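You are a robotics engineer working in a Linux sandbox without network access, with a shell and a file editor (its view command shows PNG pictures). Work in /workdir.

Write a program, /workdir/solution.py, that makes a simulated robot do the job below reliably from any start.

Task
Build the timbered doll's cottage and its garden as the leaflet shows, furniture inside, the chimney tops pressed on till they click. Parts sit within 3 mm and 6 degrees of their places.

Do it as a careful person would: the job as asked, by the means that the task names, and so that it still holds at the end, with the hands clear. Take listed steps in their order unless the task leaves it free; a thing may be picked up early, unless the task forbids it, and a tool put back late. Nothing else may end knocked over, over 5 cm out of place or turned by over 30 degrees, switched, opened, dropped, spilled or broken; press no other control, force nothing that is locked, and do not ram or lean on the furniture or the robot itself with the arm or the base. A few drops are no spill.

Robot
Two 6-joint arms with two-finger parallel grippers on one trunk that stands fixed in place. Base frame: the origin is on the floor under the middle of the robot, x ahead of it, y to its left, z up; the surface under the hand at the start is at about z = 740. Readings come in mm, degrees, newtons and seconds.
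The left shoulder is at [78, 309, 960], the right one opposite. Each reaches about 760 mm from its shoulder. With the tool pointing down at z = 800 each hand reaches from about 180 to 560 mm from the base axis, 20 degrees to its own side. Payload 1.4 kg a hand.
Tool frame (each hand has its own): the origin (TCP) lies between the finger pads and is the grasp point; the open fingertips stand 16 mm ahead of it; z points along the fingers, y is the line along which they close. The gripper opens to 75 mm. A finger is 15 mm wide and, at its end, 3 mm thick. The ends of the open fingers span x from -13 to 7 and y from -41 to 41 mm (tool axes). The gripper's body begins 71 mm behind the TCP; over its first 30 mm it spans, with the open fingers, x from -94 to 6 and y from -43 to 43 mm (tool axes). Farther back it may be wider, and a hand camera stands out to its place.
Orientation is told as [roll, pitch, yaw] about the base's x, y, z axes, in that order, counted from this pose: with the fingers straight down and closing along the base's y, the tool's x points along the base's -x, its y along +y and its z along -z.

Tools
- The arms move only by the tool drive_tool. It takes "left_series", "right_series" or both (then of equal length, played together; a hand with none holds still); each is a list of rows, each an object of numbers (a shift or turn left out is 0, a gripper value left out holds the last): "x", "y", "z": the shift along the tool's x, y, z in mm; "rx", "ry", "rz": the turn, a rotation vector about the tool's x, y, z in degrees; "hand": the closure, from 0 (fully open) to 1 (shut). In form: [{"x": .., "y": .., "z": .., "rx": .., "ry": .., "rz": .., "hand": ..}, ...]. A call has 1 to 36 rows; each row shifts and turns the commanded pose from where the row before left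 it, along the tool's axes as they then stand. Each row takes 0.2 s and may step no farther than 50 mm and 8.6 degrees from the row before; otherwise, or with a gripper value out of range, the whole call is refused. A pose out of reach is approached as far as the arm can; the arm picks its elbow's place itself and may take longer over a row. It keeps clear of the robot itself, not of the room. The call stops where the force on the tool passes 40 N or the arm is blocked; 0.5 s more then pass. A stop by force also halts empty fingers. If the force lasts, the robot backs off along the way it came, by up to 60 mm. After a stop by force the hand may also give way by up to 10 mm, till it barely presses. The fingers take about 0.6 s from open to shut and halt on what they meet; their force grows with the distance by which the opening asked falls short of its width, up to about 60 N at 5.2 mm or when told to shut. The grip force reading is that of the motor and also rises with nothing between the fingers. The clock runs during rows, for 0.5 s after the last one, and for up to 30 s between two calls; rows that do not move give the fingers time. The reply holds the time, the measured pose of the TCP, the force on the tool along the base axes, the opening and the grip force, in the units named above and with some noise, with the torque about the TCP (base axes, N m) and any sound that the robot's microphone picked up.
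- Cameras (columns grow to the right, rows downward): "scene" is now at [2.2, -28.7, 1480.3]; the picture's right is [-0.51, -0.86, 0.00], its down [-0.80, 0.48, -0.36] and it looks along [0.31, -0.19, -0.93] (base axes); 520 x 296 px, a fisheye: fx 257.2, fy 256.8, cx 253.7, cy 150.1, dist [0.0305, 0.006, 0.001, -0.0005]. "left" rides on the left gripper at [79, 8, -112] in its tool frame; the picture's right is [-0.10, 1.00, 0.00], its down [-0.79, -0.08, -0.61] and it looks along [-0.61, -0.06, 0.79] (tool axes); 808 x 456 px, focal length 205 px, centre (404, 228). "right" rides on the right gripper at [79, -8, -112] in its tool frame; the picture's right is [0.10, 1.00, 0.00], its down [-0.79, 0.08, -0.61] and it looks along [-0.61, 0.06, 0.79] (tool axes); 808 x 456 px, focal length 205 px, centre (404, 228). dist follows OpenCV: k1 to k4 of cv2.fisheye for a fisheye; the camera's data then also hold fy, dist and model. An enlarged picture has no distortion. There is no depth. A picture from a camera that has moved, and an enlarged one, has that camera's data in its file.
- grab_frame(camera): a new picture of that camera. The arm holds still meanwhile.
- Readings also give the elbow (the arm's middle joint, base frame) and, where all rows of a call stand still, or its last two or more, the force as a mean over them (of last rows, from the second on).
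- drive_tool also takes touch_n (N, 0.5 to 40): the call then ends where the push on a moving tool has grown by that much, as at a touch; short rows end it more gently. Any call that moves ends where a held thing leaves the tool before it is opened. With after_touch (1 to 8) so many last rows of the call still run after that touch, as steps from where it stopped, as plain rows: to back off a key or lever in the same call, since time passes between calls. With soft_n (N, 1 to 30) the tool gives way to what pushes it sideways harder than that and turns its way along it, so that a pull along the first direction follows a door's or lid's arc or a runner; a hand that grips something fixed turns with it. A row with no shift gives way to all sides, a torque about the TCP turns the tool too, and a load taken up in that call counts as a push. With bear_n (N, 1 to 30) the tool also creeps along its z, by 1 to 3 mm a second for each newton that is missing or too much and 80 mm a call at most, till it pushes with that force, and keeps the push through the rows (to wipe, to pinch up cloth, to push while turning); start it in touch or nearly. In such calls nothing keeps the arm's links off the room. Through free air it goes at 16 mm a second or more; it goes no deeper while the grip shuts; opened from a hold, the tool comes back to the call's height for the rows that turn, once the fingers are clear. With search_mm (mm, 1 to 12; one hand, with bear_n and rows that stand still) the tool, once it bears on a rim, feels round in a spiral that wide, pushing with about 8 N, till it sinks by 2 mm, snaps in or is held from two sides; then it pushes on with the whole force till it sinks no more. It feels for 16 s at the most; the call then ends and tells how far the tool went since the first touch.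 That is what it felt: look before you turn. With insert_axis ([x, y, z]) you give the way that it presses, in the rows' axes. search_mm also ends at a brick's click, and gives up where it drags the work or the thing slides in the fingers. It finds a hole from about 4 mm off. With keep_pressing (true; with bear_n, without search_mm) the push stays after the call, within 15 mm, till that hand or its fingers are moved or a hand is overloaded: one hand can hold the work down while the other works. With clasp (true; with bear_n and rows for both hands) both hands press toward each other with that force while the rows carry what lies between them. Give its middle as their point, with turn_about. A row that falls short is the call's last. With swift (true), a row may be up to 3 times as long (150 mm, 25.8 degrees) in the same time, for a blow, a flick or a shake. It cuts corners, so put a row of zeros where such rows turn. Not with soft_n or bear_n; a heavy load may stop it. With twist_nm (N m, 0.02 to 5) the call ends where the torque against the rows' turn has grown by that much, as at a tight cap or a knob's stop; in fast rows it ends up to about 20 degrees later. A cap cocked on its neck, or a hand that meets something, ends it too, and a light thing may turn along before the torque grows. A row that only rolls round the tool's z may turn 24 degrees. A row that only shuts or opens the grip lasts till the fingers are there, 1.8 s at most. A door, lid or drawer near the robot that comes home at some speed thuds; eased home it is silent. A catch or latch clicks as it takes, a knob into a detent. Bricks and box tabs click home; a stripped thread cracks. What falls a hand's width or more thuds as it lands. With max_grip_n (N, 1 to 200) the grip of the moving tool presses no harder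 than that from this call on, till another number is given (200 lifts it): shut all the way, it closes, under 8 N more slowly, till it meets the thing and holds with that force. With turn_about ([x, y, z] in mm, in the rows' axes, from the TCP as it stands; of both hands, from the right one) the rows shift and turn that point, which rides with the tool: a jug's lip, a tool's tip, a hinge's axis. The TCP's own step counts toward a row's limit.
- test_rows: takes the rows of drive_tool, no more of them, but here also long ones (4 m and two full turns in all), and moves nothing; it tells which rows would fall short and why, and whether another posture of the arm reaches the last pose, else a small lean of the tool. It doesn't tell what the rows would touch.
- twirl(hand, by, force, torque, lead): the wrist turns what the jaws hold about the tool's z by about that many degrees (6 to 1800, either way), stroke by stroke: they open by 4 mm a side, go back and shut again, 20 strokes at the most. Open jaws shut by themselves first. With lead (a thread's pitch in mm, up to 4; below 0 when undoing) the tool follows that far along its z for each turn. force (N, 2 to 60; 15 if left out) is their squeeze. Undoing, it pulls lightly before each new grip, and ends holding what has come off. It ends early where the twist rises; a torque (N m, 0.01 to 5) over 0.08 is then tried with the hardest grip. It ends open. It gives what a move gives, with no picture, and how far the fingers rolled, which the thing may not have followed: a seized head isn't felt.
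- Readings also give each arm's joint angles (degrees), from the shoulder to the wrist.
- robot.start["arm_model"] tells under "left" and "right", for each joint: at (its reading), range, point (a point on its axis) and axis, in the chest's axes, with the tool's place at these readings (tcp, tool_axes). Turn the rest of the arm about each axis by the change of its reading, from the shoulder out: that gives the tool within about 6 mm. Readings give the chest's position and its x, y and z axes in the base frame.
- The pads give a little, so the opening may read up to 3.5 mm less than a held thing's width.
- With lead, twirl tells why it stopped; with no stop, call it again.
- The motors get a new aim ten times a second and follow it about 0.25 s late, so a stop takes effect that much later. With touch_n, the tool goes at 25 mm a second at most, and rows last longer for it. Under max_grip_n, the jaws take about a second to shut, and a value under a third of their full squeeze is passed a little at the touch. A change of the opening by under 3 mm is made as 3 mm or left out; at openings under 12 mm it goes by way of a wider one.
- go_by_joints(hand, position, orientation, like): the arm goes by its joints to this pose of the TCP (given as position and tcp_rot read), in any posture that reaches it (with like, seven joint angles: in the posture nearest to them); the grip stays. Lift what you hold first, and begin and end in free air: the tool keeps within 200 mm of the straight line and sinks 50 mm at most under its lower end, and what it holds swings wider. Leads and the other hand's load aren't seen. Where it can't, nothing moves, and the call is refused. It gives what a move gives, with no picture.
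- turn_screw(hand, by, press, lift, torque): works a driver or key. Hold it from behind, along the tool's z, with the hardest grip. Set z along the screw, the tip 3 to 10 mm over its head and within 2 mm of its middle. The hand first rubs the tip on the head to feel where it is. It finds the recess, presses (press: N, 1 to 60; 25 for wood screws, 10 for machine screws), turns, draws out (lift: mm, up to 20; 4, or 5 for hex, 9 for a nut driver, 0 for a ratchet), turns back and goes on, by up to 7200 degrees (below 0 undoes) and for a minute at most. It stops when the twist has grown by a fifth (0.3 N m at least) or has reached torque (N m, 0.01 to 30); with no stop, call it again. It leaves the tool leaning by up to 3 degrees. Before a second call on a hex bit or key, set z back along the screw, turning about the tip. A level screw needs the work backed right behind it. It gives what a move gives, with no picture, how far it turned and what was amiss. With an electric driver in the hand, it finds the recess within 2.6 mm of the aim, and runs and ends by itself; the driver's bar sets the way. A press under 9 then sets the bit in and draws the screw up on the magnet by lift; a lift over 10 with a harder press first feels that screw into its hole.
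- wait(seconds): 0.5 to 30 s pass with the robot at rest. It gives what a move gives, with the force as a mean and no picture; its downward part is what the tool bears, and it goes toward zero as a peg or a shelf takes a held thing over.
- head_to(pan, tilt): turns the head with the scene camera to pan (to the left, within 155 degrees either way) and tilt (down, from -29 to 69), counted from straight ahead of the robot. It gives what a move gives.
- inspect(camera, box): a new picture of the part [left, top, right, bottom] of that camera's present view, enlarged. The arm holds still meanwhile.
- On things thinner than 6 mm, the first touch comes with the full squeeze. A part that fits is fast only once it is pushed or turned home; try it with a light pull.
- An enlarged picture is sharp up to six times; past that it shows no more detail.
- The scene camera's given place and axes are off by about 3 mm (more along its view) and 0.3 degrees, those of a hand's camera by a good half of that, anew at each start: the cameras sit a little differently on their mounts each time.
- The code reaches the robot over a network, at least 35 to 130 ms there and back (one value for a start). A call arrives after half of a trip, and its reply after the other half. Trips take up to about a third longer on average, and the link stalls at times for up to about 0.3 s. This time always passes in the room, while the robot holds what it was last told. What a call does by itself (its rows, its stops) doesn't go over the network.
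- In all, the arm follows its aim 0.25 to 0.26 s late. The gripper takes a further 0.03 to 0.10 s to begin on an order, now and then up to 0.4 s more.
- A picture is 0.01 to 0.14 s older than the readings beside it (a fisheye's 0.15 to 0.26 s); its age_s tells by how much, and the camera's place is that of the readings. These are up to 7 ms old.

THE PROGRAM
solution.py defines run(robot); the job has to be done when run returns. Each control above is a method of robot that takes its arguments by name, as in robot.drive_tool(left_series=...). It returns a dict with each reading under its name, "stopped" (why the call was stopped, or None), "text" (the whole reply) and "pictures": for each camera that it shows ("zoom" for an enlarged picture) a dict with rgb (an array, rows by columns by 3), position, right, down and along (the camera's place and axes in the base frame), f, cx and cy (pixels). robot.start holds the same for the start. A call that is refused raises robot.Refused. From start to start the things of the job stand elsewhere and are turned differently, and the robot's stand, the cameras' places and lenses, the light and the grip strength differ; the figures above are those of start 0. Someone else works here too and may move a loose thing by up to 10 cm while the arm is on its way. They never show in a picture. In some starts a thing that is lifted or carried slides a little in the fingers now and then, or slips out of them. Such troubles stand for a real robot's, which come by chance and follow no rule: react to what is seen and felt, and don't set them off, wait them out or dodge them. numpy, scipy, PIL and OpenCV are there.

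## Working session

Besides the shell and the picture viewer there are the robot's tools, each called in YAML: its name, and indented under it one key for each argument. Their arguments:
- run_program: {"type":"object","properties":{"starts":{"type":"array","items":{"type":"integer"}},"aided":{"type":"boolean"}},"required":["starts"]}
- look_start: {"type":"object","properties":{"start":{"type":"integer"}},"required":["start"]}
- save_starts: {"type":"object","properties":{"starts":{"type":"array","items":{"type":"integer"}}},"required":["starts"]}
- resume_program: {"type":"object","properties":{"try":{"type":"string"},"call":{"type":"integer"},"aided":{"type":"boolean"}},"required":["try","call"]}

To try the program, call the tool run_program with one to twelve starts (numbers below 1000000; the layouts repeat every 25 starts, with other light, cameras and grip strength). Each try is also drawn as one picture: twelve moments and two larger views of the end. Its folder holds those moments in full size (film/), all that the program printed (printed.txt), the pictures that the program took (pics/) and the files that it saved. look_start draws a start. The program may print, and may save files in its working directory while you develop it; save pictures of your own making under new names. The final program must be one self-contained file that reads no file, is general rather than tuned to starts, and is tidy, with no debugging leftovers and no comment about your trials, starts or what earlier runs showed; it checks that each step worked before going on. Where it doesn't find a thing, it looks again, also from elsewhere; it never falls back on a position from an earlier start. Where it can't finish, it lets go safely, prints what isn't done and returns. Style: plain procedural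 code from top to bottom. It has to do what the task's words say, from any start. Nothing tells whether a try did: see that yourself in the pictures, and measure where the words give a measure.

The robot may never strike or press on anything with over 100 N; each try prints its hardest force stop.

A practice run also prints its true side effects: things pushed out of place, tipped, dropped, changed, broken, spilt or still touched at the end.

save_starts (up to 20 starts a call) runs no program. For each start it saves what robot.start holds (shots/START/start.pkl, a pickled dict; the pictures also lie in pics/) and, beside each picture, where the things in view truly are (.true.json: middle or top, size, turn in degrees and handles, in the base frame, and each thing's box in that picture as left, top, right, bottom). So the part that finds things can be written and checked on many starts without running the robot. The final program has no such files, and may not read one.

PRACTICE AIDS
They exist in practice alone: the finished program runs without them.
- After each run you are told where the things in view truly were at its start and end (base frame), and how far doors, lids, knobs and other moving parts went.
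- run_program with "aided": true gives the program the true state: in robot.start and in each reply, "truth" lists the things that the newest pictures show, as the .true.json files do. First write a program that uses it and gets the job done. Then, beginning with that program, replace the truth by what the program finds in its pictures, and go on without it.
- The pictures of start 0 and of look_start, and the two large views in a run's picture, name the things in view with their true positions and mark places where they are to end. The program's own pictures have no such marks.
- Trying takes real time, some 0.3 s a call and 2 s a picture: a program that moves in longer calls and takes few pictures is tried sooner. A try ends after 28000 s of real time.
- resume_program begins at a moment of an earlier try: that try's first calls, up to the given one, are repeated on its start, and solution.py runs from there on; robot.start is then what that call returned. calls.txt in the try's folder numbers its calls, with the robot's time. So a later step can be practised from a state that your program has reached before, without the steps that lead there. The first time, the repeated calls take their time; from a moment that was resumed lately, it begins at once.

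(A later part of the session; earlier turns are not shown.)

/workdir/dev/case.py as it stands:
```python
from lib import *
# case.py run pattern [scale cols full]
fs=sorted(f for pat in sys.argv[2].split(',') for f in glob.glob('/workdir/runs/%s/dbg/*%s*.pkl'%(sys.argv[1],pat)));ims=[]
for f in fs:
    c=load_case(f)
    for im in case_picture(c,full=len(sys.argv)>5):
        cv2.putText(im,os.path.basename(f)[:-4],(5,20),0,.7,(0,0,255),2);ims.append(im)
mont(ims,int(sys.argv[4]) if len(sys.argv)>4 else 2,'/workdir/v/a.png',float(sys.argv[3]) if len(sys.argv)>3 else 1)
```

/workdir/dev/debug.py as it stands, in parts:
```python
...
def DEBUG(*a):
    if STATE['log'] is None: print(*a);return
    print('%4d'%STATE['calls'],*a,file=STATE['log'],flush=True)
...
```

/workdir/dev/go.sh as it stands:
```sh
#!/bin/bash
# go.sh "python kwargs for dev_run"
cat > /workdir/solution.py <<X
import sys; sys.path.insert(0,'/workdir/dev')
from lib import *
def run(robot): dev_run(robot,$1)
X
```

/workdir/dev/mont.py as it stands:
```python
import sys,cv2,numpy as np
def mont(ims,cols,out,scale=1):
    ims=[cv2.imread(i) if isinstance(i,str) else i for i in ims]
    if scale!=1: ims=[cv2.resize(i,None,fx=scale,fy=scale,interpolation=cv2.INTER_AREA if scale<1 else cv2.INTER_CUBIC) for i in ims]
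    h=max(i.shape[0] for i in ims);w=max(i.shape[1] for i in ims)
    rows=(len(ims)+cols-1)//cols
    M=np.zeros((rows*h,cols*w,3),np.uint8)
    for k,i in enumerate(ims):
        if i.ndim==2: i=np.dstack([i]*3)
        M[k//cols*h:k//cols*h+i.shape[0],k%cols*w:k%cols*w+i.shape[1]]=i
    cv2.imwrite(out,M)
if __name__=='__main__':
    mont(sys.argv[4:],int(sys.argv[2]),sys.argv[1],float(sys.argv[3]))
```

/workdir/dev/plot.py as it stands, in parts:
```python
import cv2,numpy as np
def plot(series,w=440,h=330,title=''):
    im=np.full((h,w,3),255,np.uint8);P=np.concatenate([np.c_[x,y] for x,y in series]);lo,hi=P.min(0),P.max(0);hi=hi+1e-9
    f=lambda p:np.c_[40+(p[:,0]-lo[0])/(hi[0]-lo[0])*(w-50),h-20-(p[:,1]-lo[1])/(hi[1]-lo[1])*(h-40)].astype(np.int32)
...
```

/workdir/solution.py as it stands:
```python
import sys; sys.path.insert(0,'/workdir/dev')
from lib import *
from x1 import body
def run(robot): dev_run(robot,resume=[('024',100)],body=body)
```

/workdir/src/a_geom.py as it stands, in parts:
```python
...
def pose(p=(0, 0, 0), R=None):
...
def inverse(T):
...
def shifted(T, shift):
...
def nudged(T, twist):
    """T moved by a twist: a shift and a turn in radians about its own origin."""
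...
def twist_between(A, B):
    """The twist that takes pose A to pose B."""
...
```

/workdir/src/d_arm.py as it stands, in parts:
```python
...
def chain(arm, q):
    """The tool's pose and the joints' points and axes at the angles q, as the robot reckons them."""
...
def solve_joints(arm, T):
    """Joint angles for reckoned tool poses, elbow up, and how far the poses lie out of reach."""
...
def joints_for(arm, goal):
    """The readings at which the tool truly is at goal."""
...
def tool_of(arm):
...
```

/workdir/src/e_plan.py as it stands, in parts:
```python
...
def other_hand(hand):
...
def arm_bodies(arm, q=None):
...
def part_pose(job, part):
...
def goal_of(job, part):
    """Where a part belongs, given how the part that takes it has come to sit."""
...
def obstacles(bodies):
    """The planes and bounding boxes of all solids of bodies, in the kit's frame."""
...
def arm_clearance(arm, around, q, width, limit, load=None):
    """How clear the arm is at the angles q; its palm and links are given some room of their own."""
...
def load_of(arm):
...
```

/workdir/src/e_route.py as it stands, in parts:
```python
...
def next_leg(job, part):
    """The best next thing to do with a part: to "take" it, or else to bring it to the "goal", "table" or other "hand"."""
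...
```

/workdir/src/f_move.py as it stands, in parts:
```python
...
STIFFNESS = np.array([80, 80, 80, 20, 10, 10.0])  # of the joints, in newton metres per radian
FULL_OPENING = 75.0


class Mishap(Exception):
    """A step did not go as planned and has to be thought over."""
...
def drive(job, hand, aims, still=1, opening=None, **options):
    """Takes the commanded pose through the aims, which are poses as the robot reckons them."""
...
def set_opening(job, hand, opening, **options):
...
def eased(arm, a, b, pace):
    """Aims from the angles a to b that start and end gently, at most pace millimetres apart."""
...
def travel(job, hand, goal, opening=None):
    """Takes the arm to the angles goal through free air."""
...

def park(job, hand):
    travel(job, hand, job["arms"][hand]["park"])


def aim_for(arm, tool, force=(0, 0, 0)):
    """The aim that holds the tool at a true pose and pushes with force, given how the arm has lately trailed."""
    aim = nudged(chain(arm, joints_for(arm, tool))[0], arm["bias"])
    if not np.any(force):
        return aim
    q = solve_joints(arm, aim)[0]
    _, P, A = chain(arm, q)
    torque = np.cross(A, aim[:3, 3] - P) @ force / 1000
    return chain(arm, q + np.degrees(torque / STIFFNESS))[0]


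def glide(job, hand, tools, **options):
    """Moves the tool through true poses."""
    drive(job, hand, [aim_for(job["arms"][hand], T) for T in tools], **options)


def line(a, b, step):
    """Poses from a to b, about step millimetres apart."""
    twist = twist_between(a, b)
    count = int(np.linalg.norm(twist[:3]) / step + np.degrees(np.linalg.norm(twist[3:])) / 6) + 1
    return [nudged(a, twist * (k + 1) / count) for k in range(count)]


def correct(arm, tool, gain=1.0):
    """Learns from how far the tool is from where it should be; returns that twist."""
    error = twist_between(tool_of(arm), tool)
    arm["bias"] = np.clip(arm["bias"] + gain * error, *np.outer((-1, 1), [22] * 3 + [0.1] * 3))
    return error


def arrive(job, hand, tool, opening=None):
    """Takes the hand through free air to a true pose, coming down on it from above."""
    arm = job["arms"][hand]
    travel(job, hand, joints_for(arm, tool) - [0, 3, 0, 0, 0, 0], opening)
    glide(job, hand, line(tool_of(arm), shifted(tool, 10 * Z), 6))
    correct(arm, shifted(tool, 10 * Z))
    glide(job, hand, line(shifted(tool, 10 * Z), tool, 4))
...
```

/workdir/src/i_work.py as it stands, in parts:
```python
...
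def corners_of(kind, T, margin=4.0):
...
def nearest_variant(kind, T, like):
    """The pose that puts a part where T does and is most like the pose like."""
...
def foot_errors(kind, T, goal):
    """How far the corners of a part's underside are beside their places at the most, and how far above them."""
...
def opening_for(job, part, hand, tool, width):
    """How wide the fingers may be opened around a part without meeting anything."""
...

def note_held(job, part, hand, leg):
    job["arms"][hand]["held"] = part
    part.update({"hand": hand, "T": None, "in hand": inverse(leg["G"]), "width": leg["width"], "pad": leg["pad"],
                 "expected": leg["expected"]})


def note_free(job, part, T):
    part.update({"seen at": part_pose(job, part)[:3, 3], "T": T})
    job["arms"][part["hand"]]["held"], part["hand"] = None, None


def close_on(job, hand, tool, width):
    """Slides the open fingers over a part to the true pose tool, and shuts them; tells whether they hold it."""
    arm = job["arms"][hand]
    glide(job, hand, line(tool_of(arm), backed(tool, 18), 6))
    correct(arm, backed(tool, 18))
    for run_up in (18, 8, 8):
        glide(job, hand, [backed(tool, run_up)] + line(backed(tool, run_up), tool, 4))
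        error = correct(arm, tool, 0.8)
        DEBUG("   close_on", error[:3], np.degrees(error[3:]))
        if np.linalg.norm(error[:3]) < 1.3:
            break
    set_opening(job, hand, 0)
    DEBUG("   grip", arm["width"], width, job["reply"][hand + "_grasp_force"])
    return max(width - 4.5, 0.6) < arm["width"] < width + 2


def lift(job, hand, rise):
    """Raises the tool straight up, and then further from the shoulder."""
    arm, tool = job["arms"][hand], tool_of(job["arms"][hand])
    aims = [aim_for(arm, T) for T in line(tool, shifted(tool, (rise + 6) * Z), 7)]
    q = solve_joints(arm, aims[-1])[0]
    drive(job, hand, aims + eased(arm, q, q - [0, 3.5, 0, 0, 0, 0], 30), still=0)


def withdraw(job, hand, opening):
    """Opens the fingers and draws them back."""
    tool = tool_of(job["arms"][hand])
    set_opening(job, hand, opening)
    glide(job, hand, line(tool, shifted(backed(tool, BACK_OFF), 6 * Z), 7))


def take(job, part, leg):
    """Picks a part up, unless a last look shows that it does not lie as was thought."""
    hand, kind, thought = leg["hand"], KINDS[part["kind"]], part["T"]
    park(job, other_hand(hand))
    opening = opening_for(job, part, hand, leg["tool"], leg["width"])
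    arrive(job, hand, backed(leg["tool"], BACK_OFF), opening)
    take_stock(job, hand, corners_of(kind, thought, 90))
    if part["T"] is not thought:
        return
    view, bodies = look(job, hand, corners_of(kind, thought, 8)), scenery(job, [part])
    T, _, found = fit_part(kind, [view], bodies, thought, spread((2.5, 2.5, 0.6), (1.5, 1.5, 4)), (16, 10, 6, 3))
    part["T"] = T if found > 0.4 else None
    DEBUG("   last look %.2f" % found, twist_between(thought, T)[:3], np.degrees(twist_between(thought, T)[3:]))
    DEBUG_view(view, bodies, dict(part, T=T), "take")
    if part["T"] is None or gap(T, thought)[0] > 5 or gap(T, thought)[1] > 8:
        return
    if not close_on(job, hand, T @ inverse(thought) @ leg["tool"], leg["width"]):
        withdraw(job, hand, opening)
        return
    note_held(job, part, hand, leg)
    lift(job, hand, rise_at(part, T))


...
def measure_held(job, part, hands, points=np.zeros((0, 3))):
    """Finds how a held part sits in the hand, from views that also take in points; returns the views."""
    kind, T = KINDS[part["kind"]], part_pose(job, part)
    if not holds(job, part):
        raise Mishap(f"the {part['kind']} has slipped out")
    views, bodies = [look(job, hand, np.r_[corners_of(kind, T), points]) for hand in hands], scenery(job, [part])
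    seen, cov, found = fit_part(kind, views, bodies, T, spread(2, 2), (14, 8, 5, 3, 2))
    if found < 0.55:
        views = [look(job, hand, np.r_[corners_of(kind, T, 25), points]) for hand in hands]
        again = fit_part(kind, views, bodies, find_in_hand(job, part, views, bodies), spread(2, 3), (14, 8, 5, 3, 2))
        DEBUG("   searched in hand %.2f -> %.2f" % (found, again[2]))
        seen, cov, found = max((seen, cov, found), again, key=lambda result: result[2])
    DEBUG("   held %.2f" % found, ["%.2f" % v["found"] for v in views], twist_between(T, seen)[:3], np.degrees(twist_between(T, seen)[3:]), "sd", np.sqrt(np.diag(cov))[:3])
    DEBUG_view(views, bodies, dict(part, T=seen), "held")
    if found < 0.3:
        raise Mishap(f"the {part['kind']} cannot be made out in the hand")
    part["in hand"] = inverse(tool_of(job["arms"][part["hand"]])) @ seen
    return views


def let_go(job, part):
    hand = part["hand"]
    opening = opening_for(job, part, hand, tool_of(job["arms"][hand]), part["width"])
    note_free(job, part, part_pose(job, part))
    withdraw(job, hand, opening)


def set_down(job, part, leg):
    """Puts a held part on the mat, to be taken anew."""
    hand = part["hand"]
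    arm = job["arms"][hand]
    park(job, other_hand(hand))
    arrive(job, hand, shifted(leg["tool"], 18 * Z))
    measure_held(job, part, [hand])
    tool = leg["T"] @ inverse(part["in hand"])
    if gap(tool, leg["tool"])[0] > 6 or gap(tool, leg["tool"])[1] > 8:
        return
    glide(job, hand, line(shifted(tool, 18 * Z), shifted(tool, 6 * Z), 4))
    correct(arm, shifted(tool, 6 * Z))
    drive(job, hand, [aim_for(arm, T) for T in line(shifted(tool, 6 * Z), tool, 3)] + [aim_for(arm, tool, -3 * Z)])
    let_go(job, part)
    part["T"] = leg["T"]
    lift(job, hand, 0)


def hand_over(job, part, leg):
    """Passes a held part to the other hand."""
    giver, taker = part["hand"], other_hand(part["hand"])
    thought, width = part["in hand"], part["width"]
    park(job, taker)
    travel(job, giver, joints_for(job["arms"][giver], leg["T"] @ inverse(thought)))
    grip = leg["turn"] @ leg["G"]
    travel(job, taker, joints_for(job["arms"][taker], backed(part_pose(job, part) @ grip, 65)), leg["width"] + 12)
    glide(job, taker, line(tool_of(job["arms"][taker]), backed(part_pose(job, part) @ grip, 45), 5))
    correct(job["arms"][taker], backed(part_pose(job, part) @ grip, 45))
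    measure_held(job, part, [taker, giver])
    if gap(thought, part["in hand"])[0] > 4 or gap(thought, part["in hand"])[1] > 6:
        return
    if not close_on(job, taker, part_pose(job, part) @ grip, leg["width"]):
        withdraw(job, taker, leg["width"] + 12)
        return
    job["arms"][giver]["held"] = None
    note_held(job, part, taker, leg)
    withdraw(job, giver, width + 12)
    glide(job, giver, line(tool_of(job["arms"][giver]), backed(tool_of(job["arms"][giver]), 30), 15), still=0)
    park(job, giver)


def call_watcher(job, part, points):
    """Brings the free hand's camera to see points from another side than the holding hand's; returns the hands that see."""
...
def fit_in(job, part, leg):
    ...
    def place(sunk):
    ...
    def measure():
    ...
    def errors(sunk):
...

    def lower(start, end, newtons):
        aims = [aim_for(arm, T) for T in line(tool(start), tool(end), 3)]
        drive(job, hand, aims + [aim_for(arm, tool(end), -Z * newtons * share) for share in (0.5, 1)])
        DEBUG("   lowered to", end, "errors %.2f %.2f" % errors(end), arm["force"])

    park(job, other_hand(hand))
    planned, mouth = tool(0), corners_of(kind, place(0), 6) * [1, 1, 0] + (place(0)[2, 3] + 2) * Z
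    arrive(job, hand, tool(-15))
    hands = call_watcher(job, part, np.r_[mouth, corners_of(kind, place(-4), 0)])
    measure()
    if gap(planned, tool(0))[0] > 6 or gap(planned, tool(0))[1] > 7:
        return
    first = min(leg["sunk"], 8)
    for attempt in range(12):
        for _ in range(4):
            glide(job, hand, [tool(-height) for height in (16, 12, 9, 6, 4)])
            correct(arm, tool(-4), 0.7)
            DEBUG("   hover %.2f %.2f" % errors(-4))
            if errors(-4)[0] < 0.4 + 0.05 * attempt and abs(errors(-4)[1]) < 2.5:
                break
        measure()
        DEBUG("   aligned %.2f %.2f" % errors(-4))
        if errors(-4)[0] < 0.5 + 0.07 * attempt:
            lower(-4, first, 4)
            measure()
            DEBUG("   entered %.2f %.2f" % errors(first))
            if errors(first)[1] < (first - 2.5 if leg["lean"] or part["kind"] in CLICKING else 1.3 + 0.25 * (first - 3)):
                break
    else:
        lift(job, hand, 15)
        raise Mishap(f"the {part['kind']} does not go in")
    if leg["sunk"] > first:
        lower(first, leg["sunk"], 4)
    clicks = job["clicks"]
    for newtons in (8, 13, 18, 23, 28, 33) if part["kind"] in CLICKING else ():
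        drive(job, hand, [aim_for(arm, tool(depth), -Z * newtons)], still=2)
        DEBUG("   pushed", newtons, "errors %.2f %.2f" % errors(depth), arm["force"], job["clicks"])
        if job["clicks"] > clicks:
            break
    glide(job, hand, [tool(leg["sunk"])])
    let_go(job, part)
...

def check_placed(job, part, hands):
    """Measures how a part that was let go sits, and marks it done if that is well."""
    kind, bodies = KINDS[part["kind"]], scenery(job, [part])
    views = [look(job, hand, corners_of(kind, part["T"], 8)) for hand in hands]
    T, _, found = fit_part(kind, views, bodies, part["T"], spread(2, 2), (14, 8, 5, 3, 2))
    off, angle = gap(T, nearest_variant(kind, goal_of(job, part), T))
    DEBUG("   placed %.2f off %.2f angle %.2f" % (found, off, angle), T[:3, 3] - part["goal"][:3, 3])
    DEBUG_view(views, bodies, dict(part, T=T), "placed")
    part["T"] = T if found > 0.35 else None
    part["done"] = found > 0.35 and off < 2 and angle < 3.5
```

resume_program:
  try: "024_start5"
  call: 100

```text
start 5: the program ran to its end; ended at 269 s after 50 calls; force stops 0; side effects: cottage stairs is still touched; picture: runs/026_start5/film.png
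truly, at the start (base frame, mm): long wall panel middle [478.0, 152.0, 778.0], turned -90.0 degrees; red door panel middle [426.0, 240.0, 778.0], turned -90.0 degrees; side wall panel middle [374.0, 120.0, 778.0], turned -90.0 degrees; window panel middle [374.0, 240.0, 778.0], turned -90.0 degrees; side wall panel middle [426.0, 120.0, 778.0], turned -90.0 degrees; window panel middle [322.0, 102.0, 778.0], turned -90.0 degrees; brick fireplace middle [425.0, 192.0, 772.0], turned -99.0 degrees; stair flight middle [463.0, 276.0, 773.0], turned -37.0 degrees; loft floor middle [233.0, 110.0, 763.0], turned 76.0 degrees; gable panel middle [318.0, -295.0, 774.0], turned -90.0 degrees; gable panel middle [370.0, -295.0, 774.0], turned -90.0 degrees; attic cot middle [387.0, -447.0, 757.0], turned 106.0 degrees; slate roof middle [450.0, -330.0, 788.0], turned -90.0 degrees; chimney stack middle [271.0, -416.0, 764.0], turned -54.0 degrees; picket fence middle [288.0, -25.0, 763.0], turned -90.0 degrees; picket fence middle [288.0, -135.0, 763.0], turned -90.0 degrees
truly, at the end (base frame, mm): long wall panel middle [478.0, 152.0, 778.0], turned -90.0 degrees; red door panel middle [426.0, 240.0, 778.0], turned -90.0 degrees; side wall panel middle [374.0, 120.0, 778.0], turned -90.0 degrees; window panel middle [374.0, 240.0, 778.0], turned -90.0 degrees; side wall panel middle [426.0, 120.0, 778.0], turned -90.0 degrees; window panel middle [322.0, 102.0, 778.0], turned -90.0 degrees; brick fireplace middle [425.0, 192.0, 772.0], turned -99.0 degrees; stair flight middle [455.0, -48.0, 821.0], turned -91.0 degrees; loft floor middle [233.0, 110.0, 763.0], turned 76.0 degrees; gable panel middle [318.0, -295.0, 774.0], turned -90.0 degrees; gable panel middle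 [370.0, -295.0, 774.0], turned -90.0 degrees; attic cot middle [387.0, -447.0, 757.0], turned 106.0 degrees; slate roof middle [450.0, -330.0, 788.0], turned -90.0 degrees; chimney stack middle [271.0, -416.0, 764.0], turned -54.0 degrees; picket fence middle [288.0, -25.0, 763.0], turned -90.0 degrees; picket fence middle [288.0, -135.0, 763.0], turned -90.0 degrees
```

```bash
cd /workdir && cat runs/026_start5/log.txt | cut -c1-200
```

```text
 100 resumed /workdir/runs/024_start5/job100.pkl
 105 wait 223.4 u-u0 [0. 0. 0. 0. 0. 0.] q-u0 [-0.11 -0.43 -0.17 -0.17  0.31  0.29] tau [-0.04 -0.39 -0.43 -1.14  0.16 -0.08]
 106 wait 224.5 u-u0 [0. 0. 0. 0. 0. 0.] q-u0 [-0.1  -0.42 -0.16 -0.17  0.31  0.26] tau [-0.77 -0.67 -0.62 -1.38  1.75 -0.52]
 107 wait 225.6 u-u0 [0. 0. 0. 0. 0. 0.] q-u0 [-0.08 -0.42 -0.15 -0.16  0.33  0.27] tau [-0.41 -0.22 -0.25 -0.64  1.21  0.02]
 108 wait 226.7 u-u0 [0. 0. 0. 0. 0. 0.] q-u0 [-0.07 -0.41 -0.14 -0.15  0.35  0.27] tau [ 0.02 -0.09 -0.27 -1.16  0.19  0.03]
 109 wait 227.8 u-u0 [0. 0. 0. 0. 0. 0.] q-u0 [-0.07 -0.41 -0.14 -0.15  0.35  0.27] tau [-0.07 -0.18 -0.29 -0.93  0.48 -0.29]
 110 still 228.6 u-u0 [0. 0. 0. 0. 0. 0.] q-u0 [-0.06 -0.38 -0.14 -0.17  0.35  0.27] tau [-0.35 -0.38 -0.35 -0.75  1.02 -0.27]
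 111 still 229.6 u-u0 [0. 0. 0. 0. 0. 0.] q-u0 [-0.06 -0.38 -0.13 -0.15  0.33  0.27] tau [-0.14 -0.62 -0.54 -1.05  0.33 -0.11]
 112 still 230.4 u-u0 [0. 0. 0. 0. 0. 0.] q-u0 [-0.06 -0.38 -0.13 -0.15  0.33  0.27] tau [-0.04 -0.4  -0.2   0.05  0.31  0.1 ]
 113 still 231.2 u-u0 [0. 0. 0. 0. 0. 0.] q-u0 [-0.05 -0.37 -0.12 -0.15  0.33  0.27] tau [-0.23 -0.72 -0.51 -0.65  0.44 -0.07]
 114 still 232.0 u-u0 [0. 0. 0. 0. 0. 0.] q-u0 [-0.05 -0.39 -0.06 -0.19  0.33  0.26] tau [ 0.   -0.19 -0.3  -0.96  0.15 -0.36]
 115 step 232.9 u-u0 [0.  0.  0.4 0.  0.  0. ] q-u0 [-0.07 -0.29  0.05 -0.18  0.14  0.27] tau [-0.16 -0.58 -0.69 -1.93  0.44 -0.39]
 116 wait 234.0 u-u0 [0.  0.  0.4 0.  0.  0. ] q-u0 [-0.07 -0.27  0.06 -0.17  0.16  0.26] tau [ 0.28 -0.37 -0.5  -1.53 -0.45 -0.22]
 117 wait 235.1 u-u0 [0.  0.  0.4 0.  0.  0. ] q-u0 [-0.07 -0.26  0.06 -0.17  0.16  0.26] tau [-0.16 -0.48 -0.45 -1.    0.25 -0.2 ]
 118 wait 236.2 u-u0 [0.  0.  0.4 0.  0.  0. ] q-u0 [-0.07 -0.25  0.07 -0.16  0.14  0.26] tau [-0.31 -0.77 -0.67 -1.45  0.77 -0.47]
 119 step 237.0 u-u0 [0.  0.  0.8 0.  0.  0. ] q-u0 [-0.07 -0.12  0.16  0.14  0.16  0.25] tau [ 0.07  0.09  0.36  1.63 -0.17  0.72]
 120 wait 238.1 u-u0 [0.  0.  0.8 0.  0.  0. ] q-u0 [-0.06 -0.1   0.17  0.14  0.16  0.25] tau [ 0.13  0.47  0.55  1.58 -0.05  0.51]
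 121 wait 239.3 u-u0 [0.  0.  0.8 0.  0.  0. ] q-u0 [-0.06 -0.1   0.17  0.14  0.16  0.25] tau [-0.05  0.08  0.39  1.73  0.15  0.54]
 122 wait 240.4 u-u0 [0.  0.  0.8 0.  0.  0. ] q-u0 [-0.06 -0.09  0.17  0.14  0.16  0.25] tau [-0.08  0.24  0.37  1.24  0.38  0.53]
 123 step 241.2 u-u0 [0.  0.  1.2 0.  0.  0. ] q-u0 [-0.04  0.02  0.14  0.31  0.15  0.25] tau [ 0.12  0.5   0.92  3.39 -0.09  1.1 ]
 124 wait 242.3 u-u0 [0.  0.  1.2 0.  0.  0. ] q-u0 [-0.04  0.02  0.14  0.31  0.15  0.25] tau [ 0.05  0.7   0.97  3.1  -0.05  0.84]
 125 wait 243.4 u-u0 [0.  0.  1.2 0.  0.  0. ] q-u0 [-0.04  0.02  0.13  0.3   0.14  0.26] tau [ 0.19  0.68  0.87  2.62 -0.24  0.76]
 126 wait 244.5 u-u0 [0.  0.  1.2 0.  0.  0. ] q-u0 [-0.03  0.03  0.14  0.3   0.14  0.16] tau [-0.08  0.38  0.7   2.51  0.57  0.8 ]
 127 step 245.3 u-u0 [0.  0.  1.6 0.  0.  0. ] q-u0 [-0.05  0.13  0.17  0.33  0.15  0.17] tau [ 0.15  0.04  0.41  1.94 -0.36  0.68]
 128 wait 246.4 u-u0 [0.  0.  1.6 0.  0.  0. ] q-u0 [-0.03  0.1   0.24  0.31  0.14  0.18] tau [-0.06 -0.33 -0.06  0.54 -0.    0.27]
 129 wait 247.5 u-u0 [0.  0.  1.6 0.  0.  0. ] q-u0 [-0.03  0.11  0.24  0.3   0.14  0.17] tau [-0.21 -0.43 -0.17  0.25  0.49  0.32]
 130 wait 248.6 u-u0 [0.  0.  1.6 0.  0.  0. ] q-u0 [-0.03  0.11  0.24  0.31  0.14  0.18] tau [ 0.07  0.21  0.1  -0.01 -0.17  0.07]
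 131 step 249.4 u-u0 [0. 0. 2. 0. 0. 0.] q-u0 [0.01 0.1  1.46 0.04 0.13 0.17] tau [ 0.47  0.52  1.2   4.65 -0.94  1.61]
 132 wait 250.6 u-u0 [0. 0. 2. 0. 0. 0.] q-u0 [0.01 0.08 1.45 0.05 0.12 0.17] tau [ 0.14  0.23  0.47  1.74 -0.29  0.76]
 133 wait 251.7 u-u0 [0. 0. 2. 0. 0. 0.] q-u0 [0.03 0.09 1.45 0.04 0.14 0.17] tau [-0.05  0.41  0.59  1.9   0.42  0.57]
 134 wait 252.8 u-u0 [0. 0. 2. 0. 0. 0.] q-u0 [0.03 0.09 1.45 0.03 0.14 0.17] tau [ 0.25  0.39  0.4   0.97 -0.68  0.41]
 135 step 253.6 u-u0 [0.  0.5 0.  0.  0.  0. ] q-u0 [-0.01  0.51 -0.42  0.26  0.12  0.08] tau [-0.02  1.22  1.71  5.49  0.48  1.4 ]
 136 wait 254.7 u-u0 [0.  0.5 0.  0.  0.  0. ] q-u0 [-0.02  0.51 -0.44  0.24  0.09  0.08] tau [ 0.39  0.78  1.12  3.69 -0.77  1.24]
 137 wait 255.8 u-u0 [0.  0.5 0.  0.  0.  0. ] q-u0 [-0.02  0.5  -0.44  0.24  0.1   0.08] tau [ 0.19  1.09  1.49  4.78 -0.34  1.48]
 138 wait 256.9 u-u0 [0.  0.5 0.  0.  0.  0. ] q-u0 [-0.02  0.5  -0.44  0.24  0.1   0.08] tau [ 0.36  0.62  1.16  4.28 -0.49  1.35]
 139 step 257.7 u-u0 [0. 1. 0. 0. 0. 0.] q-u0 [ 0.04  1.1  -0.84  0.54  0.15  0.09] tau [ 0.17  1.3   2.04  7.06 -0.16  1.99]
 140 wait 258.8 u-u0 [0. 1. 0. 0. 0. 0.] q-u0 [ 0.03  1.2  -0.94  0.64  0.13  0.07] tau [0.02 0.6  1.29 5.12 0.23 1.51]
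 141 wait 259.9 u-u0 [0. 1. 0. 0. 0. 0.] q-u0 [ 0.03  1.19 -0.94  0.64  0.13  0.08] tau [0.01 0.67 1.32 5.02 0.28 1.31]
 142 wait 261.0 u-u0 [0. 1. 0. 0. 0. 0.] q-u0 [ 0.03  1.22 -1.01  0.67  0.13  0.08] tau [ 0.14  0.79  1.24  4.28 -0.23  1.42]
 143 step 261.8 u-u0 [0.  1.5 0.  0.  0.  0. ] q-u0 [ 0.02  1.28 -0.54  0.05  0.1   0.09] tau [-0.23 -0.67 -0.83 -2.46  0.35 -0.5 ]
 144 wait 262.9 u-u0 [0.  1.5 0.  0.  0.  0. ] q-u0 [ 0.06  1.31 -0.5   0.08  0.12  0.09] tau [-0.27 -0.57 -0.47 -0.86  0.68 -0.16]
 145 wait 264.0 u-u0 [0.  1.5 0.  0.  0.  0. ] q-u0 [ 0.05  1.33 -0.51  0.06  0.13  0.08] tau [-0.13 -0.56 -0.52 -1.18  0.23 -0.21]
 146 wait 265.1 u-u0 [0.  1.5 0.  0.  0.  0. ] q-u0 [ 0.05  1.31 -0.45  0.02  0.12  0.08] tau [-0.12 -0.35 -0.32 -0.68  0.04  0.21]
 147 step 265.9 u-u0 [0. 2. 0. 0. 0. 0.] q-u0 [ 0.04  1.61 -0.43  0.14  0.14  0.07] tau [-0.29 -0.35 -0.3  -0.6   0.71 -0.15]
 148 wait 267.0 u-u0 [0. 2. 0. 0. 0. 0.] q-u0 [ 0.05  1.63 -0.42  0.14  0.12  0.07] tau [ 0.55  0.08  0.38  1.73 -1.31  0.7 ]
 149 wait 268.1 u-u0 [0. 2. 0. 0. 0. 0.] q-u0 [ 0.05  1.63 -0.42  0.14  0.12  0.07] tau [-0.15 -0.03  0.21  1.16  0.36  0.48]
 150 wait 269.2 u-u0 [0. 2. 0. 0. 0. 0.] q-u0 [ 0.05  1.64 -0.42  0.14  0.12  0.07] tau [-0.01  0.04  0.44  2.17 -0.09  0.76]
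 150 END cpu 3 real 35
```

```bash
cd /workdir && cat > dev/x1.py <<'E'
from lib import *
def body(job):
    hand='left';arm=job['arms'][hand];robot=job['robot'];part=arm['held'];dice=np.random.default_rng(1)
    leg=next_leg(job,part)
    S={'a':(30,5,np.zeros(6)),'b':(30,5,np.array([0,-1.5,3,-1.5,0,0])),'b2':(30,5,np.array([0,1.5,-3,1.5,0,0])),'c':(30,5,np.array([-.8,-1.5,3,-1.5,-1.5,-1.5])),
       'd':(30,2.5,np.array([-.8,-1.5,3,-1.5,-1.5,-1.5])),'f':(30,10,np.array([-.8,-1.5,3,-1.5,-1.5,-1.5]))}
    for nm0,base in(('far',shifted(leg['tool'],70*Z)),('near',shifted(leg['tool'],(-110,90,70)))):
      arrive(job,hand,base)
      for nm,(rise,step,back) in S.items():
        E=[]
        for rep in range(2):
          goal=nudged(base,dice.normal(0,1,6)*[2,2,2,.01,.01,.01]);foot=inverse(goal)@(goal@part['in hand'])
          for it in range(7):
            hs=np.arange(rise,-.1,-step);aims=[]
            for h in np.r_[rise,hs]:
                q=solve_joints(arm,aim_for(arm,shifted(goal,h*Z)))[0];aims.append(chain(arm,q+back*np.clip((h/rise-.5)*2,0,1))[0])
            drive(job,hand,aims)
            e=correct(arm,goal,1 if it==0 else .6);E.append((it,*e[:3],*np.degrees(e[3:]),foot_errors(KINDS['stair'],tool_of(arm)@foot,goal@foot)[0]))
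        E=np.array(E);k=E[:,0]>=2
        DEBUG(nm0,nm,'rms',np.sqrt((E[k,1:7]**2).mean(0)),'foot',E[:,7])
E
```

```text
(no output)
```

resume_program:
  try: "024_start5"
  call: 100

```text
start 5: the program ran to its end; ended at 655 s after 175 calls; force stops 0; side effects: cottage stairs is still touched; picture: runs/027_start5/film.png
truly, at the start (base frame, mm): long wall panel middle [478.0, 152.0, 778.0], turned -90.0 degrees; red door panel middle [426.0, 240.0, 778.0], turned -90.0 degrees; side wall panel middle [374.0, 120.0, 778.0], turned -90.0 degrees; window panel middle [374.0, 240.0, 778.0], turned -90.0 degrees; side wall panel middle [426.0, 120.0, 778.0], turned -90.0 degrees; window panel middle [322.0, 102.0, 778.0], turned -90.0 degrees; brick fireplace middle [425.0, 192.0, 772.0], turned -99.0 degrees; stair flight middle [463.0, 276.0, 773.0], turned -37.0 degrees; loft floor middle [233.0, 110.0, 763.0], turned 76.0 degrees; gable panel middle [318.0, -295.0, 774.0], turned -90.0 degrees; gable panel middle [370.0, -295.0, 774.0], turned -90.0 degrees; attic cot middle [387.0, -447.0, 757.0], turned 106.0 degrees; slate roof middle [450.0, -330.0, 788.0], turned -90.0 degrees; chimney stack middle [271.0, -416.0, 764.0], turned -54.0 degrees; picket fence middle [288.0, -25.0, 763.0], turned -90.0 degrees; picket fence middle [288.0, -135.0, 763.0], turned -90.0 degrees
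truly, at the end (base frame, mm): long wall panel middle [478.0, 152.0, 778.0], turned -90.0 degrees; red door panel middle [426.0, 240.0, 778.0], turned -90.0 degrees; side wall panel middle [374.0, 120.0, 778.0], turned -90.0 degrees; window panel middle [374.0, 240.0, 778.0], turned -90.0 degrees; side wall panel middle [426.0, 120.0, 778.0], turned -90.0 degrees; window panel middle [322.0, 102.0, 778.0], turned -90.0 degrees; brick fireplace middle [425.0, 192.0, 772.0], turned -99.0 degrees; stair flight middle [351.0, 41.0, 855.0], turned -90.0 degrees; loft floor middle [233.0, 110.0, 763.0], turned 76.0 degrees; gable panel middle [318.0, -295.0, 774.0], turned -90.0 degrees; gable panel middle [370.0, -295.0, 774.0], turned -90.0 degrees; attic cot middle [387.0, -447.0, 757.0], turned 106.0 degrees; slate roof middle [450.0, -330.0, 788.0], turned -90.0 degrees; chimney stack middle [271.0, -416.0, 764.0], turned -54.0 degrees; picket fence middle [288.0, -25.0, 763.0], turned -90.0 degrees; picket fence middle [288.0, -135.0, 763.0], turned -90.0 degrees
```

```bash
cd /workdir && cat runs/027_start5/log.txt | cut -c1-200
```

```text
 100 resumed /workdir/runs/024_start5/job100.pkl
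 118 far a rms [0.48 0.53 0.68 0.08 0.1  0.11] foot [4.57 2.6  1.07 0.65 1.47 0.63 0.39 2.42 0.7  0.31 0.39 0.81 0.79 0.63]
 132 far b rms [0.8  0.75 2.2  0.18 0.22 0.14] foot [2.18 0.11 0.39 0.54 2.78 0.59 0.58 1.19 1.85 1.56 1.44 1.25 0.78 0.81]
 146 far b2 rms [0.47 0.4  1.44 0.11 0.13 0.07] foot [3.2  0.29 0.74 0.61 0.16 0.8  0.58 4.56 0.77 0.35 0.35 0.75 0.92 1.07]
 160 far c rms [0.53 0.67 2.11 0.2  0.2  0.11] foot [4.   0.83 1.28 1.86 1.44 0.34 1.35 1.53 0.44 0.05 0.57 0.78 0.81 0.52]
 174 far d rms [0.57 0.62 1.98 0.17 0.13 0.07] foot [2.47 0.98 0.98 0.27 0.69 0.48 0.98 0.73 0.68 0.36 2.24 1.16 0.46 0.53]
 188 far f rms [0.74 0.58 2.79 0.22 0.21 0.07] foot [2.68 1.1  0.93 0.04 1.21 1.61 1.22 3.52 4.9  0.69 0.88 0.49 2.08 0.6 ]
 205 near a rms [0.42 0.57 0.55 0.09 0.1  0.12] foot [2.93 0.81 0.9  1.33 0.31 0.56 0.29 0.86 0.49 0.41 0.35 1.09 0.31 1.  ]
 219 near b rms [0.57 0.63 0.52 0.17 0.1  0.11] foot [1.6  1.77 1.62 1.32 0.6  0.37 0.52 0.4  1.2  0.69 0.39 0.75 0.92 1.12]
 233 near b2 rms [0.33 0.26 0.55 0.11 0.15 0.15] foot [1.26 0.28 0.39 0.74 0.35 0.22 0.73 0.41 0.39 0.37 0.42 0.43 0.75 0.59]
 247 near c rms [0.58 0.64 0.38 0.12 0.12 0.18] foot [1.63 1.66 1.19 1.41 0.86 0.71 0.31 0.95 1.33 1.13 1.07 0.49 0.65 0.42]
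 261 near d rms [0.89 0.66 0.71 0.14 0.1  0.14] foot [1.04 0.6  0.32 1.6  0.86 0.69 1.38 1.77 0.37 1.49 0.7  1.35 1.89 0.84]
 275 near f rms [0.47 0.53 0.36 0.09 0.11 0.12] foot [0.54 0.4  0.95 0.1  0.85 0.62 0.23 1.13 0.06 0.82 1.13 0.68 0.66 0.78]
 275 END cpu 4 real 271
```

```bash
cd /workdir
python3 - <<'E'
p='src/f_move.py';s=open(p).read()
s=s.replace('''FULL_OPENING = 75.0
''','''SHOULDER_FRICTION = np.array([0, 0.7, 0, 0, 0, 0])  # degrees by which that joint trails its command
FULL_OPENING = 75.0
RUN_UP = 18.0  # the way that the joints need to settle into a steady descent
''')
a=s.index('def park');
s=s[:a]+'''def park(job, hand):
    travel(job, hand, job["arms"][hand]["park"])


def make_room(job, hand, tool):
    """Parks the other arm, unless it is well out of the way of a hand that goes to tool."""
    arm, around = job["arms"][hand], obstacles(arm_bodies(job["arms"][other_hand(hand)]))
    goal = joints_for(arm, tool)
    passed = [goal - [0, 12, 0, 0, 0, 0]] + [goal + share * (arm["q"] - goal) for share in (0, 0.2, 0.4, 0.6)]
    if any(arm_clearance(arm, around, q, FULL_OPENING, 50, load_of(arm)) < 40 for q in passed):
        park(job, other_hand(hand))


def aim_for(arm, tool, force=(0, 0, 0), heading=1):
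    """The aim that holds the tool at a true pose and pushes with force, given how the arm has lately trailed.

    The heading is 1 if the shoulder sinks on the way there and -1 if it rises.
    """
    aim = nudged(chain(arm, joints_for(arm, tool) + heading * SHOULDER_FRICTION)[0], arm["bias"])
    if not np.any(force):
        return aim
    q = solve_joints(arm, aim)[0]
    _, P, A = chain(arm, q)
    torque = np.cross(A, aim[:3, 3] - P) @ force / 1000
    return chain(arm, q + np.degrees(torque / STIFFNESS))[0]


def aims_through(arm, tools):
    shoulder = np.r_[arm["q"][1], [joints_for(arm, T)[1] for T in tools]]
    headings = np.clip(np.diff(shoulder) / 0.15, -1, 1)
    return [aim_for(arm, T, heading=heading) for T, heading in zip(tools, headings)]


def glide(job, hand, tools, **options):
    """Moves the tool through true poses."""
    drive(job, hand, aims_through(job["arms"][hand], tools), **options)


def line(a, b, step):
    """Poses from a to b, about step millimetres apart."""
    twist = twist_between(a, b)
    count = int(np.linalg.norm(twist[:3]) / step + np.degrees(np.linalg.norm(twist[3:])) / 6) + 1
    return [nudged(a, twist * (k + 1) / count) for k in range(count)]


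def approach(job, hand, start, tool, gain=0.6):
    """Goes to start and on to tool at an even pace; learns from how far it ends from there, and returns that twist."""
    arm = job["arms"][hand]
    glide(job, hand, line(tool_of(arm), start, 10) + line(start, tool, 4.6))
    error = twist_between(tool_of(arm), tool)
    arm["bias"] = np.clip(arm["bias"] + gain * np.clip(error, -6, 6), *np.outer((-1, 1), [20] * 3 + [0.1] * 3))
    return error


def arrive(job, hand, tool, opening=None):
    """Takes the hand through free air to a true pose, coming down on it from above."""
    make_room(job, hand, tool)
    travel(job, hand, joints_for(job["arms"][hand], tool) - [0, 3, 0, 0, 0, 0], opening)
    approach(job, hand, shifted(tool, RUN_UP * Z), tool, 0.9)


def relax(job, hand):
    """Takes the strain off an arm by commanding the pose that it is in."""
    arm = job["arms"][hand]
    drive(job, hand, [chain(arm, arm["q"])[0]], still=0)


def backed(tool, distance):
    return tool @ pose(-distance * Z)
'''
open(p,'w').write(s)

p='src/i_work.py';s=open(p).read()
a=s.index('def note_held');b=s.index('def note_free')
s=s[:a]+'''def note_held(job, part, hand, leg, tool):
    """Notes that a hand has shut on a part, having aimed for the pose tool."""
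    slide = twist_between(np.eye(4), inverse(tool) @ tool_of(job["arms"][hand])) * [1, 0, 1, 0, 1, 0]
    job["arms"][hand]["held"] = part
    part.update({"hand": hand, "T": None, "in hand": inverse(leg["G"] @ nudged(np.eye(4), slide)), "width": leg["width"],
                 "pad": leg["pad"], "expected": leg["expected"]})


'''+s[b:]
a=s.index('def close_on');b=s.index('def take(')
s=s[:a]+'''def close_on(job, hand, tool, width):
    """Slides the open fingers over a part to the true pose tool, and shuts them; tells whether they hold it."""
    arm = job["arms"][hand]
    approach(job, hand, backed(tool, BACK_OFF + 6), backed(tool, 20))
    for tolerance in (1.2, 1.5, 1.8, 4):
        error = approach(job, hand, backed(tool, 16), tool)
        DEBUG("   close_on", error[:3], np.degrees(error[3:]))
        if np.linalg.norm(error[:3]) < tolerance:
            set_opening(job, hand, 0)
            DEBUG("   grip", arm["width"], width, job["reply"][hand + "_grasp_force"])
            return max(width - 4.5, 0.6) < arm["width"] < width + 2
    return False


def lift(job, hand, rise):
    """Raises the tool straight up, and then further from the shoulder."""
    arm, tool = job["arms"][hand], tool_of(job["arms"][hand])
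    aims = aims_through(arm, line(tool, shifted(tool, rise * Z), 7)) if rise else [arm["aim"]]
    q = solve_joints(arm, aims[-1])[0]
    drive(job, hand, aims + eased(arm, q, q - [0, 3.5, 0, 0, 0, 0], 30), still=0)


def withdraw(job, hand, opening):
    """Opens the fingers and draws them back."""
    tool = tool_of(job["arms"][hand])
    set_opening(job, hand, opening)
    glide(job, hand, line(tool, shifted(backed(tool, BACK_OFF), 3 * Z), 7))


'''+s[b:]
s=s.replace('''    park(job, other_hand(hand))
    opening = opening_for(job, part, hand, leg["tool"], leg["width"])''','''    opening = opening_for(job, part, hand, leg["tool"], leg["width"])''')
s=s.replace('''    if not close_on(job, hand, T @ inverse(thought) @ leg["tool"], leg["width"]):
        withdraw(job, hand, opening)
        return
    note_held(job, part, hand, leg)''','''    tool = T @ inverse(thought) @ leg["tool"]
    if not close_on(job, hand, tool, leg["width"]):
        withdraw(job, hand, opening)
        return
    note_held(job, part, hand, leg, tool)''')
s=s.replace('''    park(job, other_hand(hand))
    arrive(job, hand, shifted(leg["tool"], 18 * Z))''','''    arrive(job, hand, shifted(leg["tool"], 18 * Z))''')
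s=s.replace('''    glide(job, hand, line(shifted(tool, 18 * Z), shifted(tool, 6 * Z), 4))
    correct(arm, shifted(tool, 6 * Z))
    drive(job, hand, [aim_for(arm, T) for T in line(shifted(tool, 6 * Z), tool, 3)] + [aim_for(arm, tool, -3 * Z)])
    let_go(job, part)''','''    approach(job, hand, shifted(tool, 24 * Z), shifted(tool, 6 * Z))
    drive(job, hand, [aim_for(arm, T) for T in line(shifted(tool, 6 * Z), tool, 3)] + [aim_for(arm, tool, -2 * Z)])
    let_go(job, part)''')
s=s.replace('''    hand = part["hand"]
    opening = opening_for(job, part, hand, tool_of(job["arms"][hand]), part["width"])''','''    hand = part["hand"]
    relax(job, hand)
    opening = opening_for(job, part, hand, tool_of(job["arms"][hand]), part["width"])''')
s=s.replace('''    glide(job, taker, line(tool_of(job["arms"][taker]), backed(part_pose(job, part) @ grip, 45), 5))
    correct(job["arms"][taker], backed(part_pose(job, part) @ grip, 45))
''','''    approach(job, taker, backed(part_pose(job, part) @ grip, 62), backed(part_pose(job, part) @ grip, 45), 0.9)
''')
s=s.replace('''    if not close_on(job, taker, part_pose(job, part) @ grip, leg["width"]):
        withdraw(job, taker, leg["width"] + 12)
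        return
    job["arms"][giver]["held"] = None
    note_held(job, part, taker, leg)''','''    tool = part_pose(job, part) @ grip
    if not close_on(job, taker, tool, leg["width"]):
        withdraw(job, taker, leg["width"] + 12)
        return
    job["arms"][giver]["held"] = None
    note_held(job, part, taker, leg, tool)''')
a=s.index('    def lower(start, end, newtons):');b=s.index('def check_placed')
s=s[:a]+'''    def lower(start, end, newtons):
        aims = [aim_for(arm, T) for T in line(tool(start), tool(end), 4)]
        drive(job, hand, aims + [aim_for(arm, tool(end), -Z * newtons * share) for share in (0.5, 1)])
        DEBUG("   lowered to", end, "errors %.2f %.2f" % errors(end), arm["force"])

    planned, mouth = tool(0), corners_of(kind, place(0), 6) * [1, 1, 0] + (place(0)[2, 3] + 2) * Z
    arrive(job, hand, tool(-12))
    hands = call_watcher(job, part, np.r_[mouth, corners_of(kind, place(-4), 0)])
    measure()
    if gap(planned, tool(0))[0] > 6 or gap(planned, tool(0))[1] > 7:
        return
    first = min(leg["sunk"], 8)
    for attempt in range(12):
        for rehearsal in range(6):
            approach(job, hand, tool(-4 - RUN_UP), tool(-4))
            DEBUG("   hover %.2f %.2f" % errors(-4))
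            if errors(-4)[0] < 0.5 + 0.1 * rehearsal and abs(errors(-4)[1]) < 3:
                break
        measure()
        DEBUG("   aligned %.2f %.2f" % errors(-4))
        if errors(-4)[0] < 0.9 + 0.05 * attempt:
            lower(-4, first, 3)
            measure()
            DEBUG("   entered %.2f %.2f" % errors(first))
            if errors(first)[1] < (first - 2.5 if leg["lean"] or part["kind"] in CLICKING else 1.3 + 0.25 * (first - 3)):
                break
    else:
        lift(job, hand, 15)
        raise Mishap(f"the {part['kind']} does not go in")
    if leg["sunk"] > first:
        lower(first, leg["sunk"], 3)
    clicks = job["clicks"]
    for newtons in (8, 13, 18, 23, 28, 33) if part["kind"] in CLICKING else ():
        drive(job, hand, [aim_for(arm, tool(depth), -Z * newtons)], still=2)
        DEBUG("   pushed", newtons, "errors %.2f %.2f" % errors(depth), arm["force"], job["clicks"])
        if job["clicks"] > clicks:
            break
    let_go(job, part)
    part["T"] = nearest_variant(kind, goal_of(job, part), leg["T"])
    check_placed(job, part, hands)
    lift(job, hand, 0)


'''+s[b:]
s=s.replace('''    if found < 0.55:
        views''','''    if found < 0.4:
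        views''')
s=s.replace("seen, cov, found = max((seen, cov, found), again, key=lambda result: result[2])","seen, cov, found = again if again[2] > found + 0.15 else (seen, cov, found)")
open(p,'w').write(s)
E
grep -n "correct(" src/*.py; dev/go.sh "resume=[('024',89)],stop='loft'"
```

```text
(no output)
```

resume_program:
  try: "024_start5"
  call: 89

```text
start 5: the program ran to its end; ended at 619 s after 205 calls; force stops 0; side effects: none; picture: runs/028_start5/film.png
truly, at the start (base frame, mm): long wall panel middle [478.0, 152.0, 778.0], turned -90.0 degrees; red door panel middle [426.0, 240.0, 778.0], turned -90.0 degrees; side wall panel middle [374.0, 120.0, 778.0], turned -90.0 degrees; window panel middle [374.0, 240.0, 778.0], turned -90.0 degrees; side wall panel middle [426.0, 120.0, 778.0], turned -90.0 degrees; window panel middle [322.0, 102.0, 778.0], turned -90.0 degrees; brick fireplace middle [425.0, 192.0, 772.0], turned -99.0 degrees; stair flight middle [463.0, 276.0, 773.0], turned -37.0 degrees; loft floor middle [233.0, 110.0, 763.0], turned 76.0 degrees; gable panel middle [318.0, -295.0, 774.0], turned -90.0 degrees; gable panel middle [370.0, -295.0, 774.0], turned -90.0 degrees; attic cot middle [387.0, -447.0, 757.0], turned 106.0 degrees; slate roof middle [450.0, -330.0, 788.0], turned -90.0 degrees; chimney stack middle [271.0, -416.0, 764.0], turned -54.0 degrees; picket fence middle [288.0, -25.0, 763.0], turned -90.0 degrees; picket fence middle [288.0, -135.0, 763.0], turned -90.0 degrees
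truly, at the end (base frame, mm): long wall panel middle [484.0, -80.0, 792.0], turned -90.0 degrees; red door panel middle [426.0, 240.0, 778.0], turned -90.0 degrees; side wall panel middle [374.0, 120.0, 778.0], turned -90.0 degrees; window panel middle [374.0, 240.0, 778.0], turned -90.0 degrees; side wall panel middle [426.0, 120.0, 778.0], turned -90.0 degrees; window panel middle [322.0, 102.0, 778.0], turned -90.0 degrees; brick fireplace middle [444.0, -122.0, 786.0], turned -91.0 degrees; stair flight middle [459.0, -52.0, 787.0], turned -90.0 degrees; loft floor middle [233.0, 110.0, 763.0], turned 76.0 degrees; gable panel middle [318.0, -295.0, 774.0], turned -90.0 degrees; gable panel middle [370.0, -295.0, 774.0], turned -90.0 degrees; attic cot middle [387.0, -447.0, 757.0], turned 106.0 degrees; slate roof middle [450.0, -330.0, 788.0], turned -90.0 degrees; chimney stack middle [271.0, -416.0, 764.0], turned -54.0 degrees; picket fence middle [288.0, -25.0, 763.0], turned -90.0 degrees; picket fence middle [288.0, -135.0, 763.0], turned -90.0 degrees
Not done: side wall, side wall, door, window, window, loft, cot, gable, gable, roof, chimney, pot, pot, barrel, tree, fence, fence
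```

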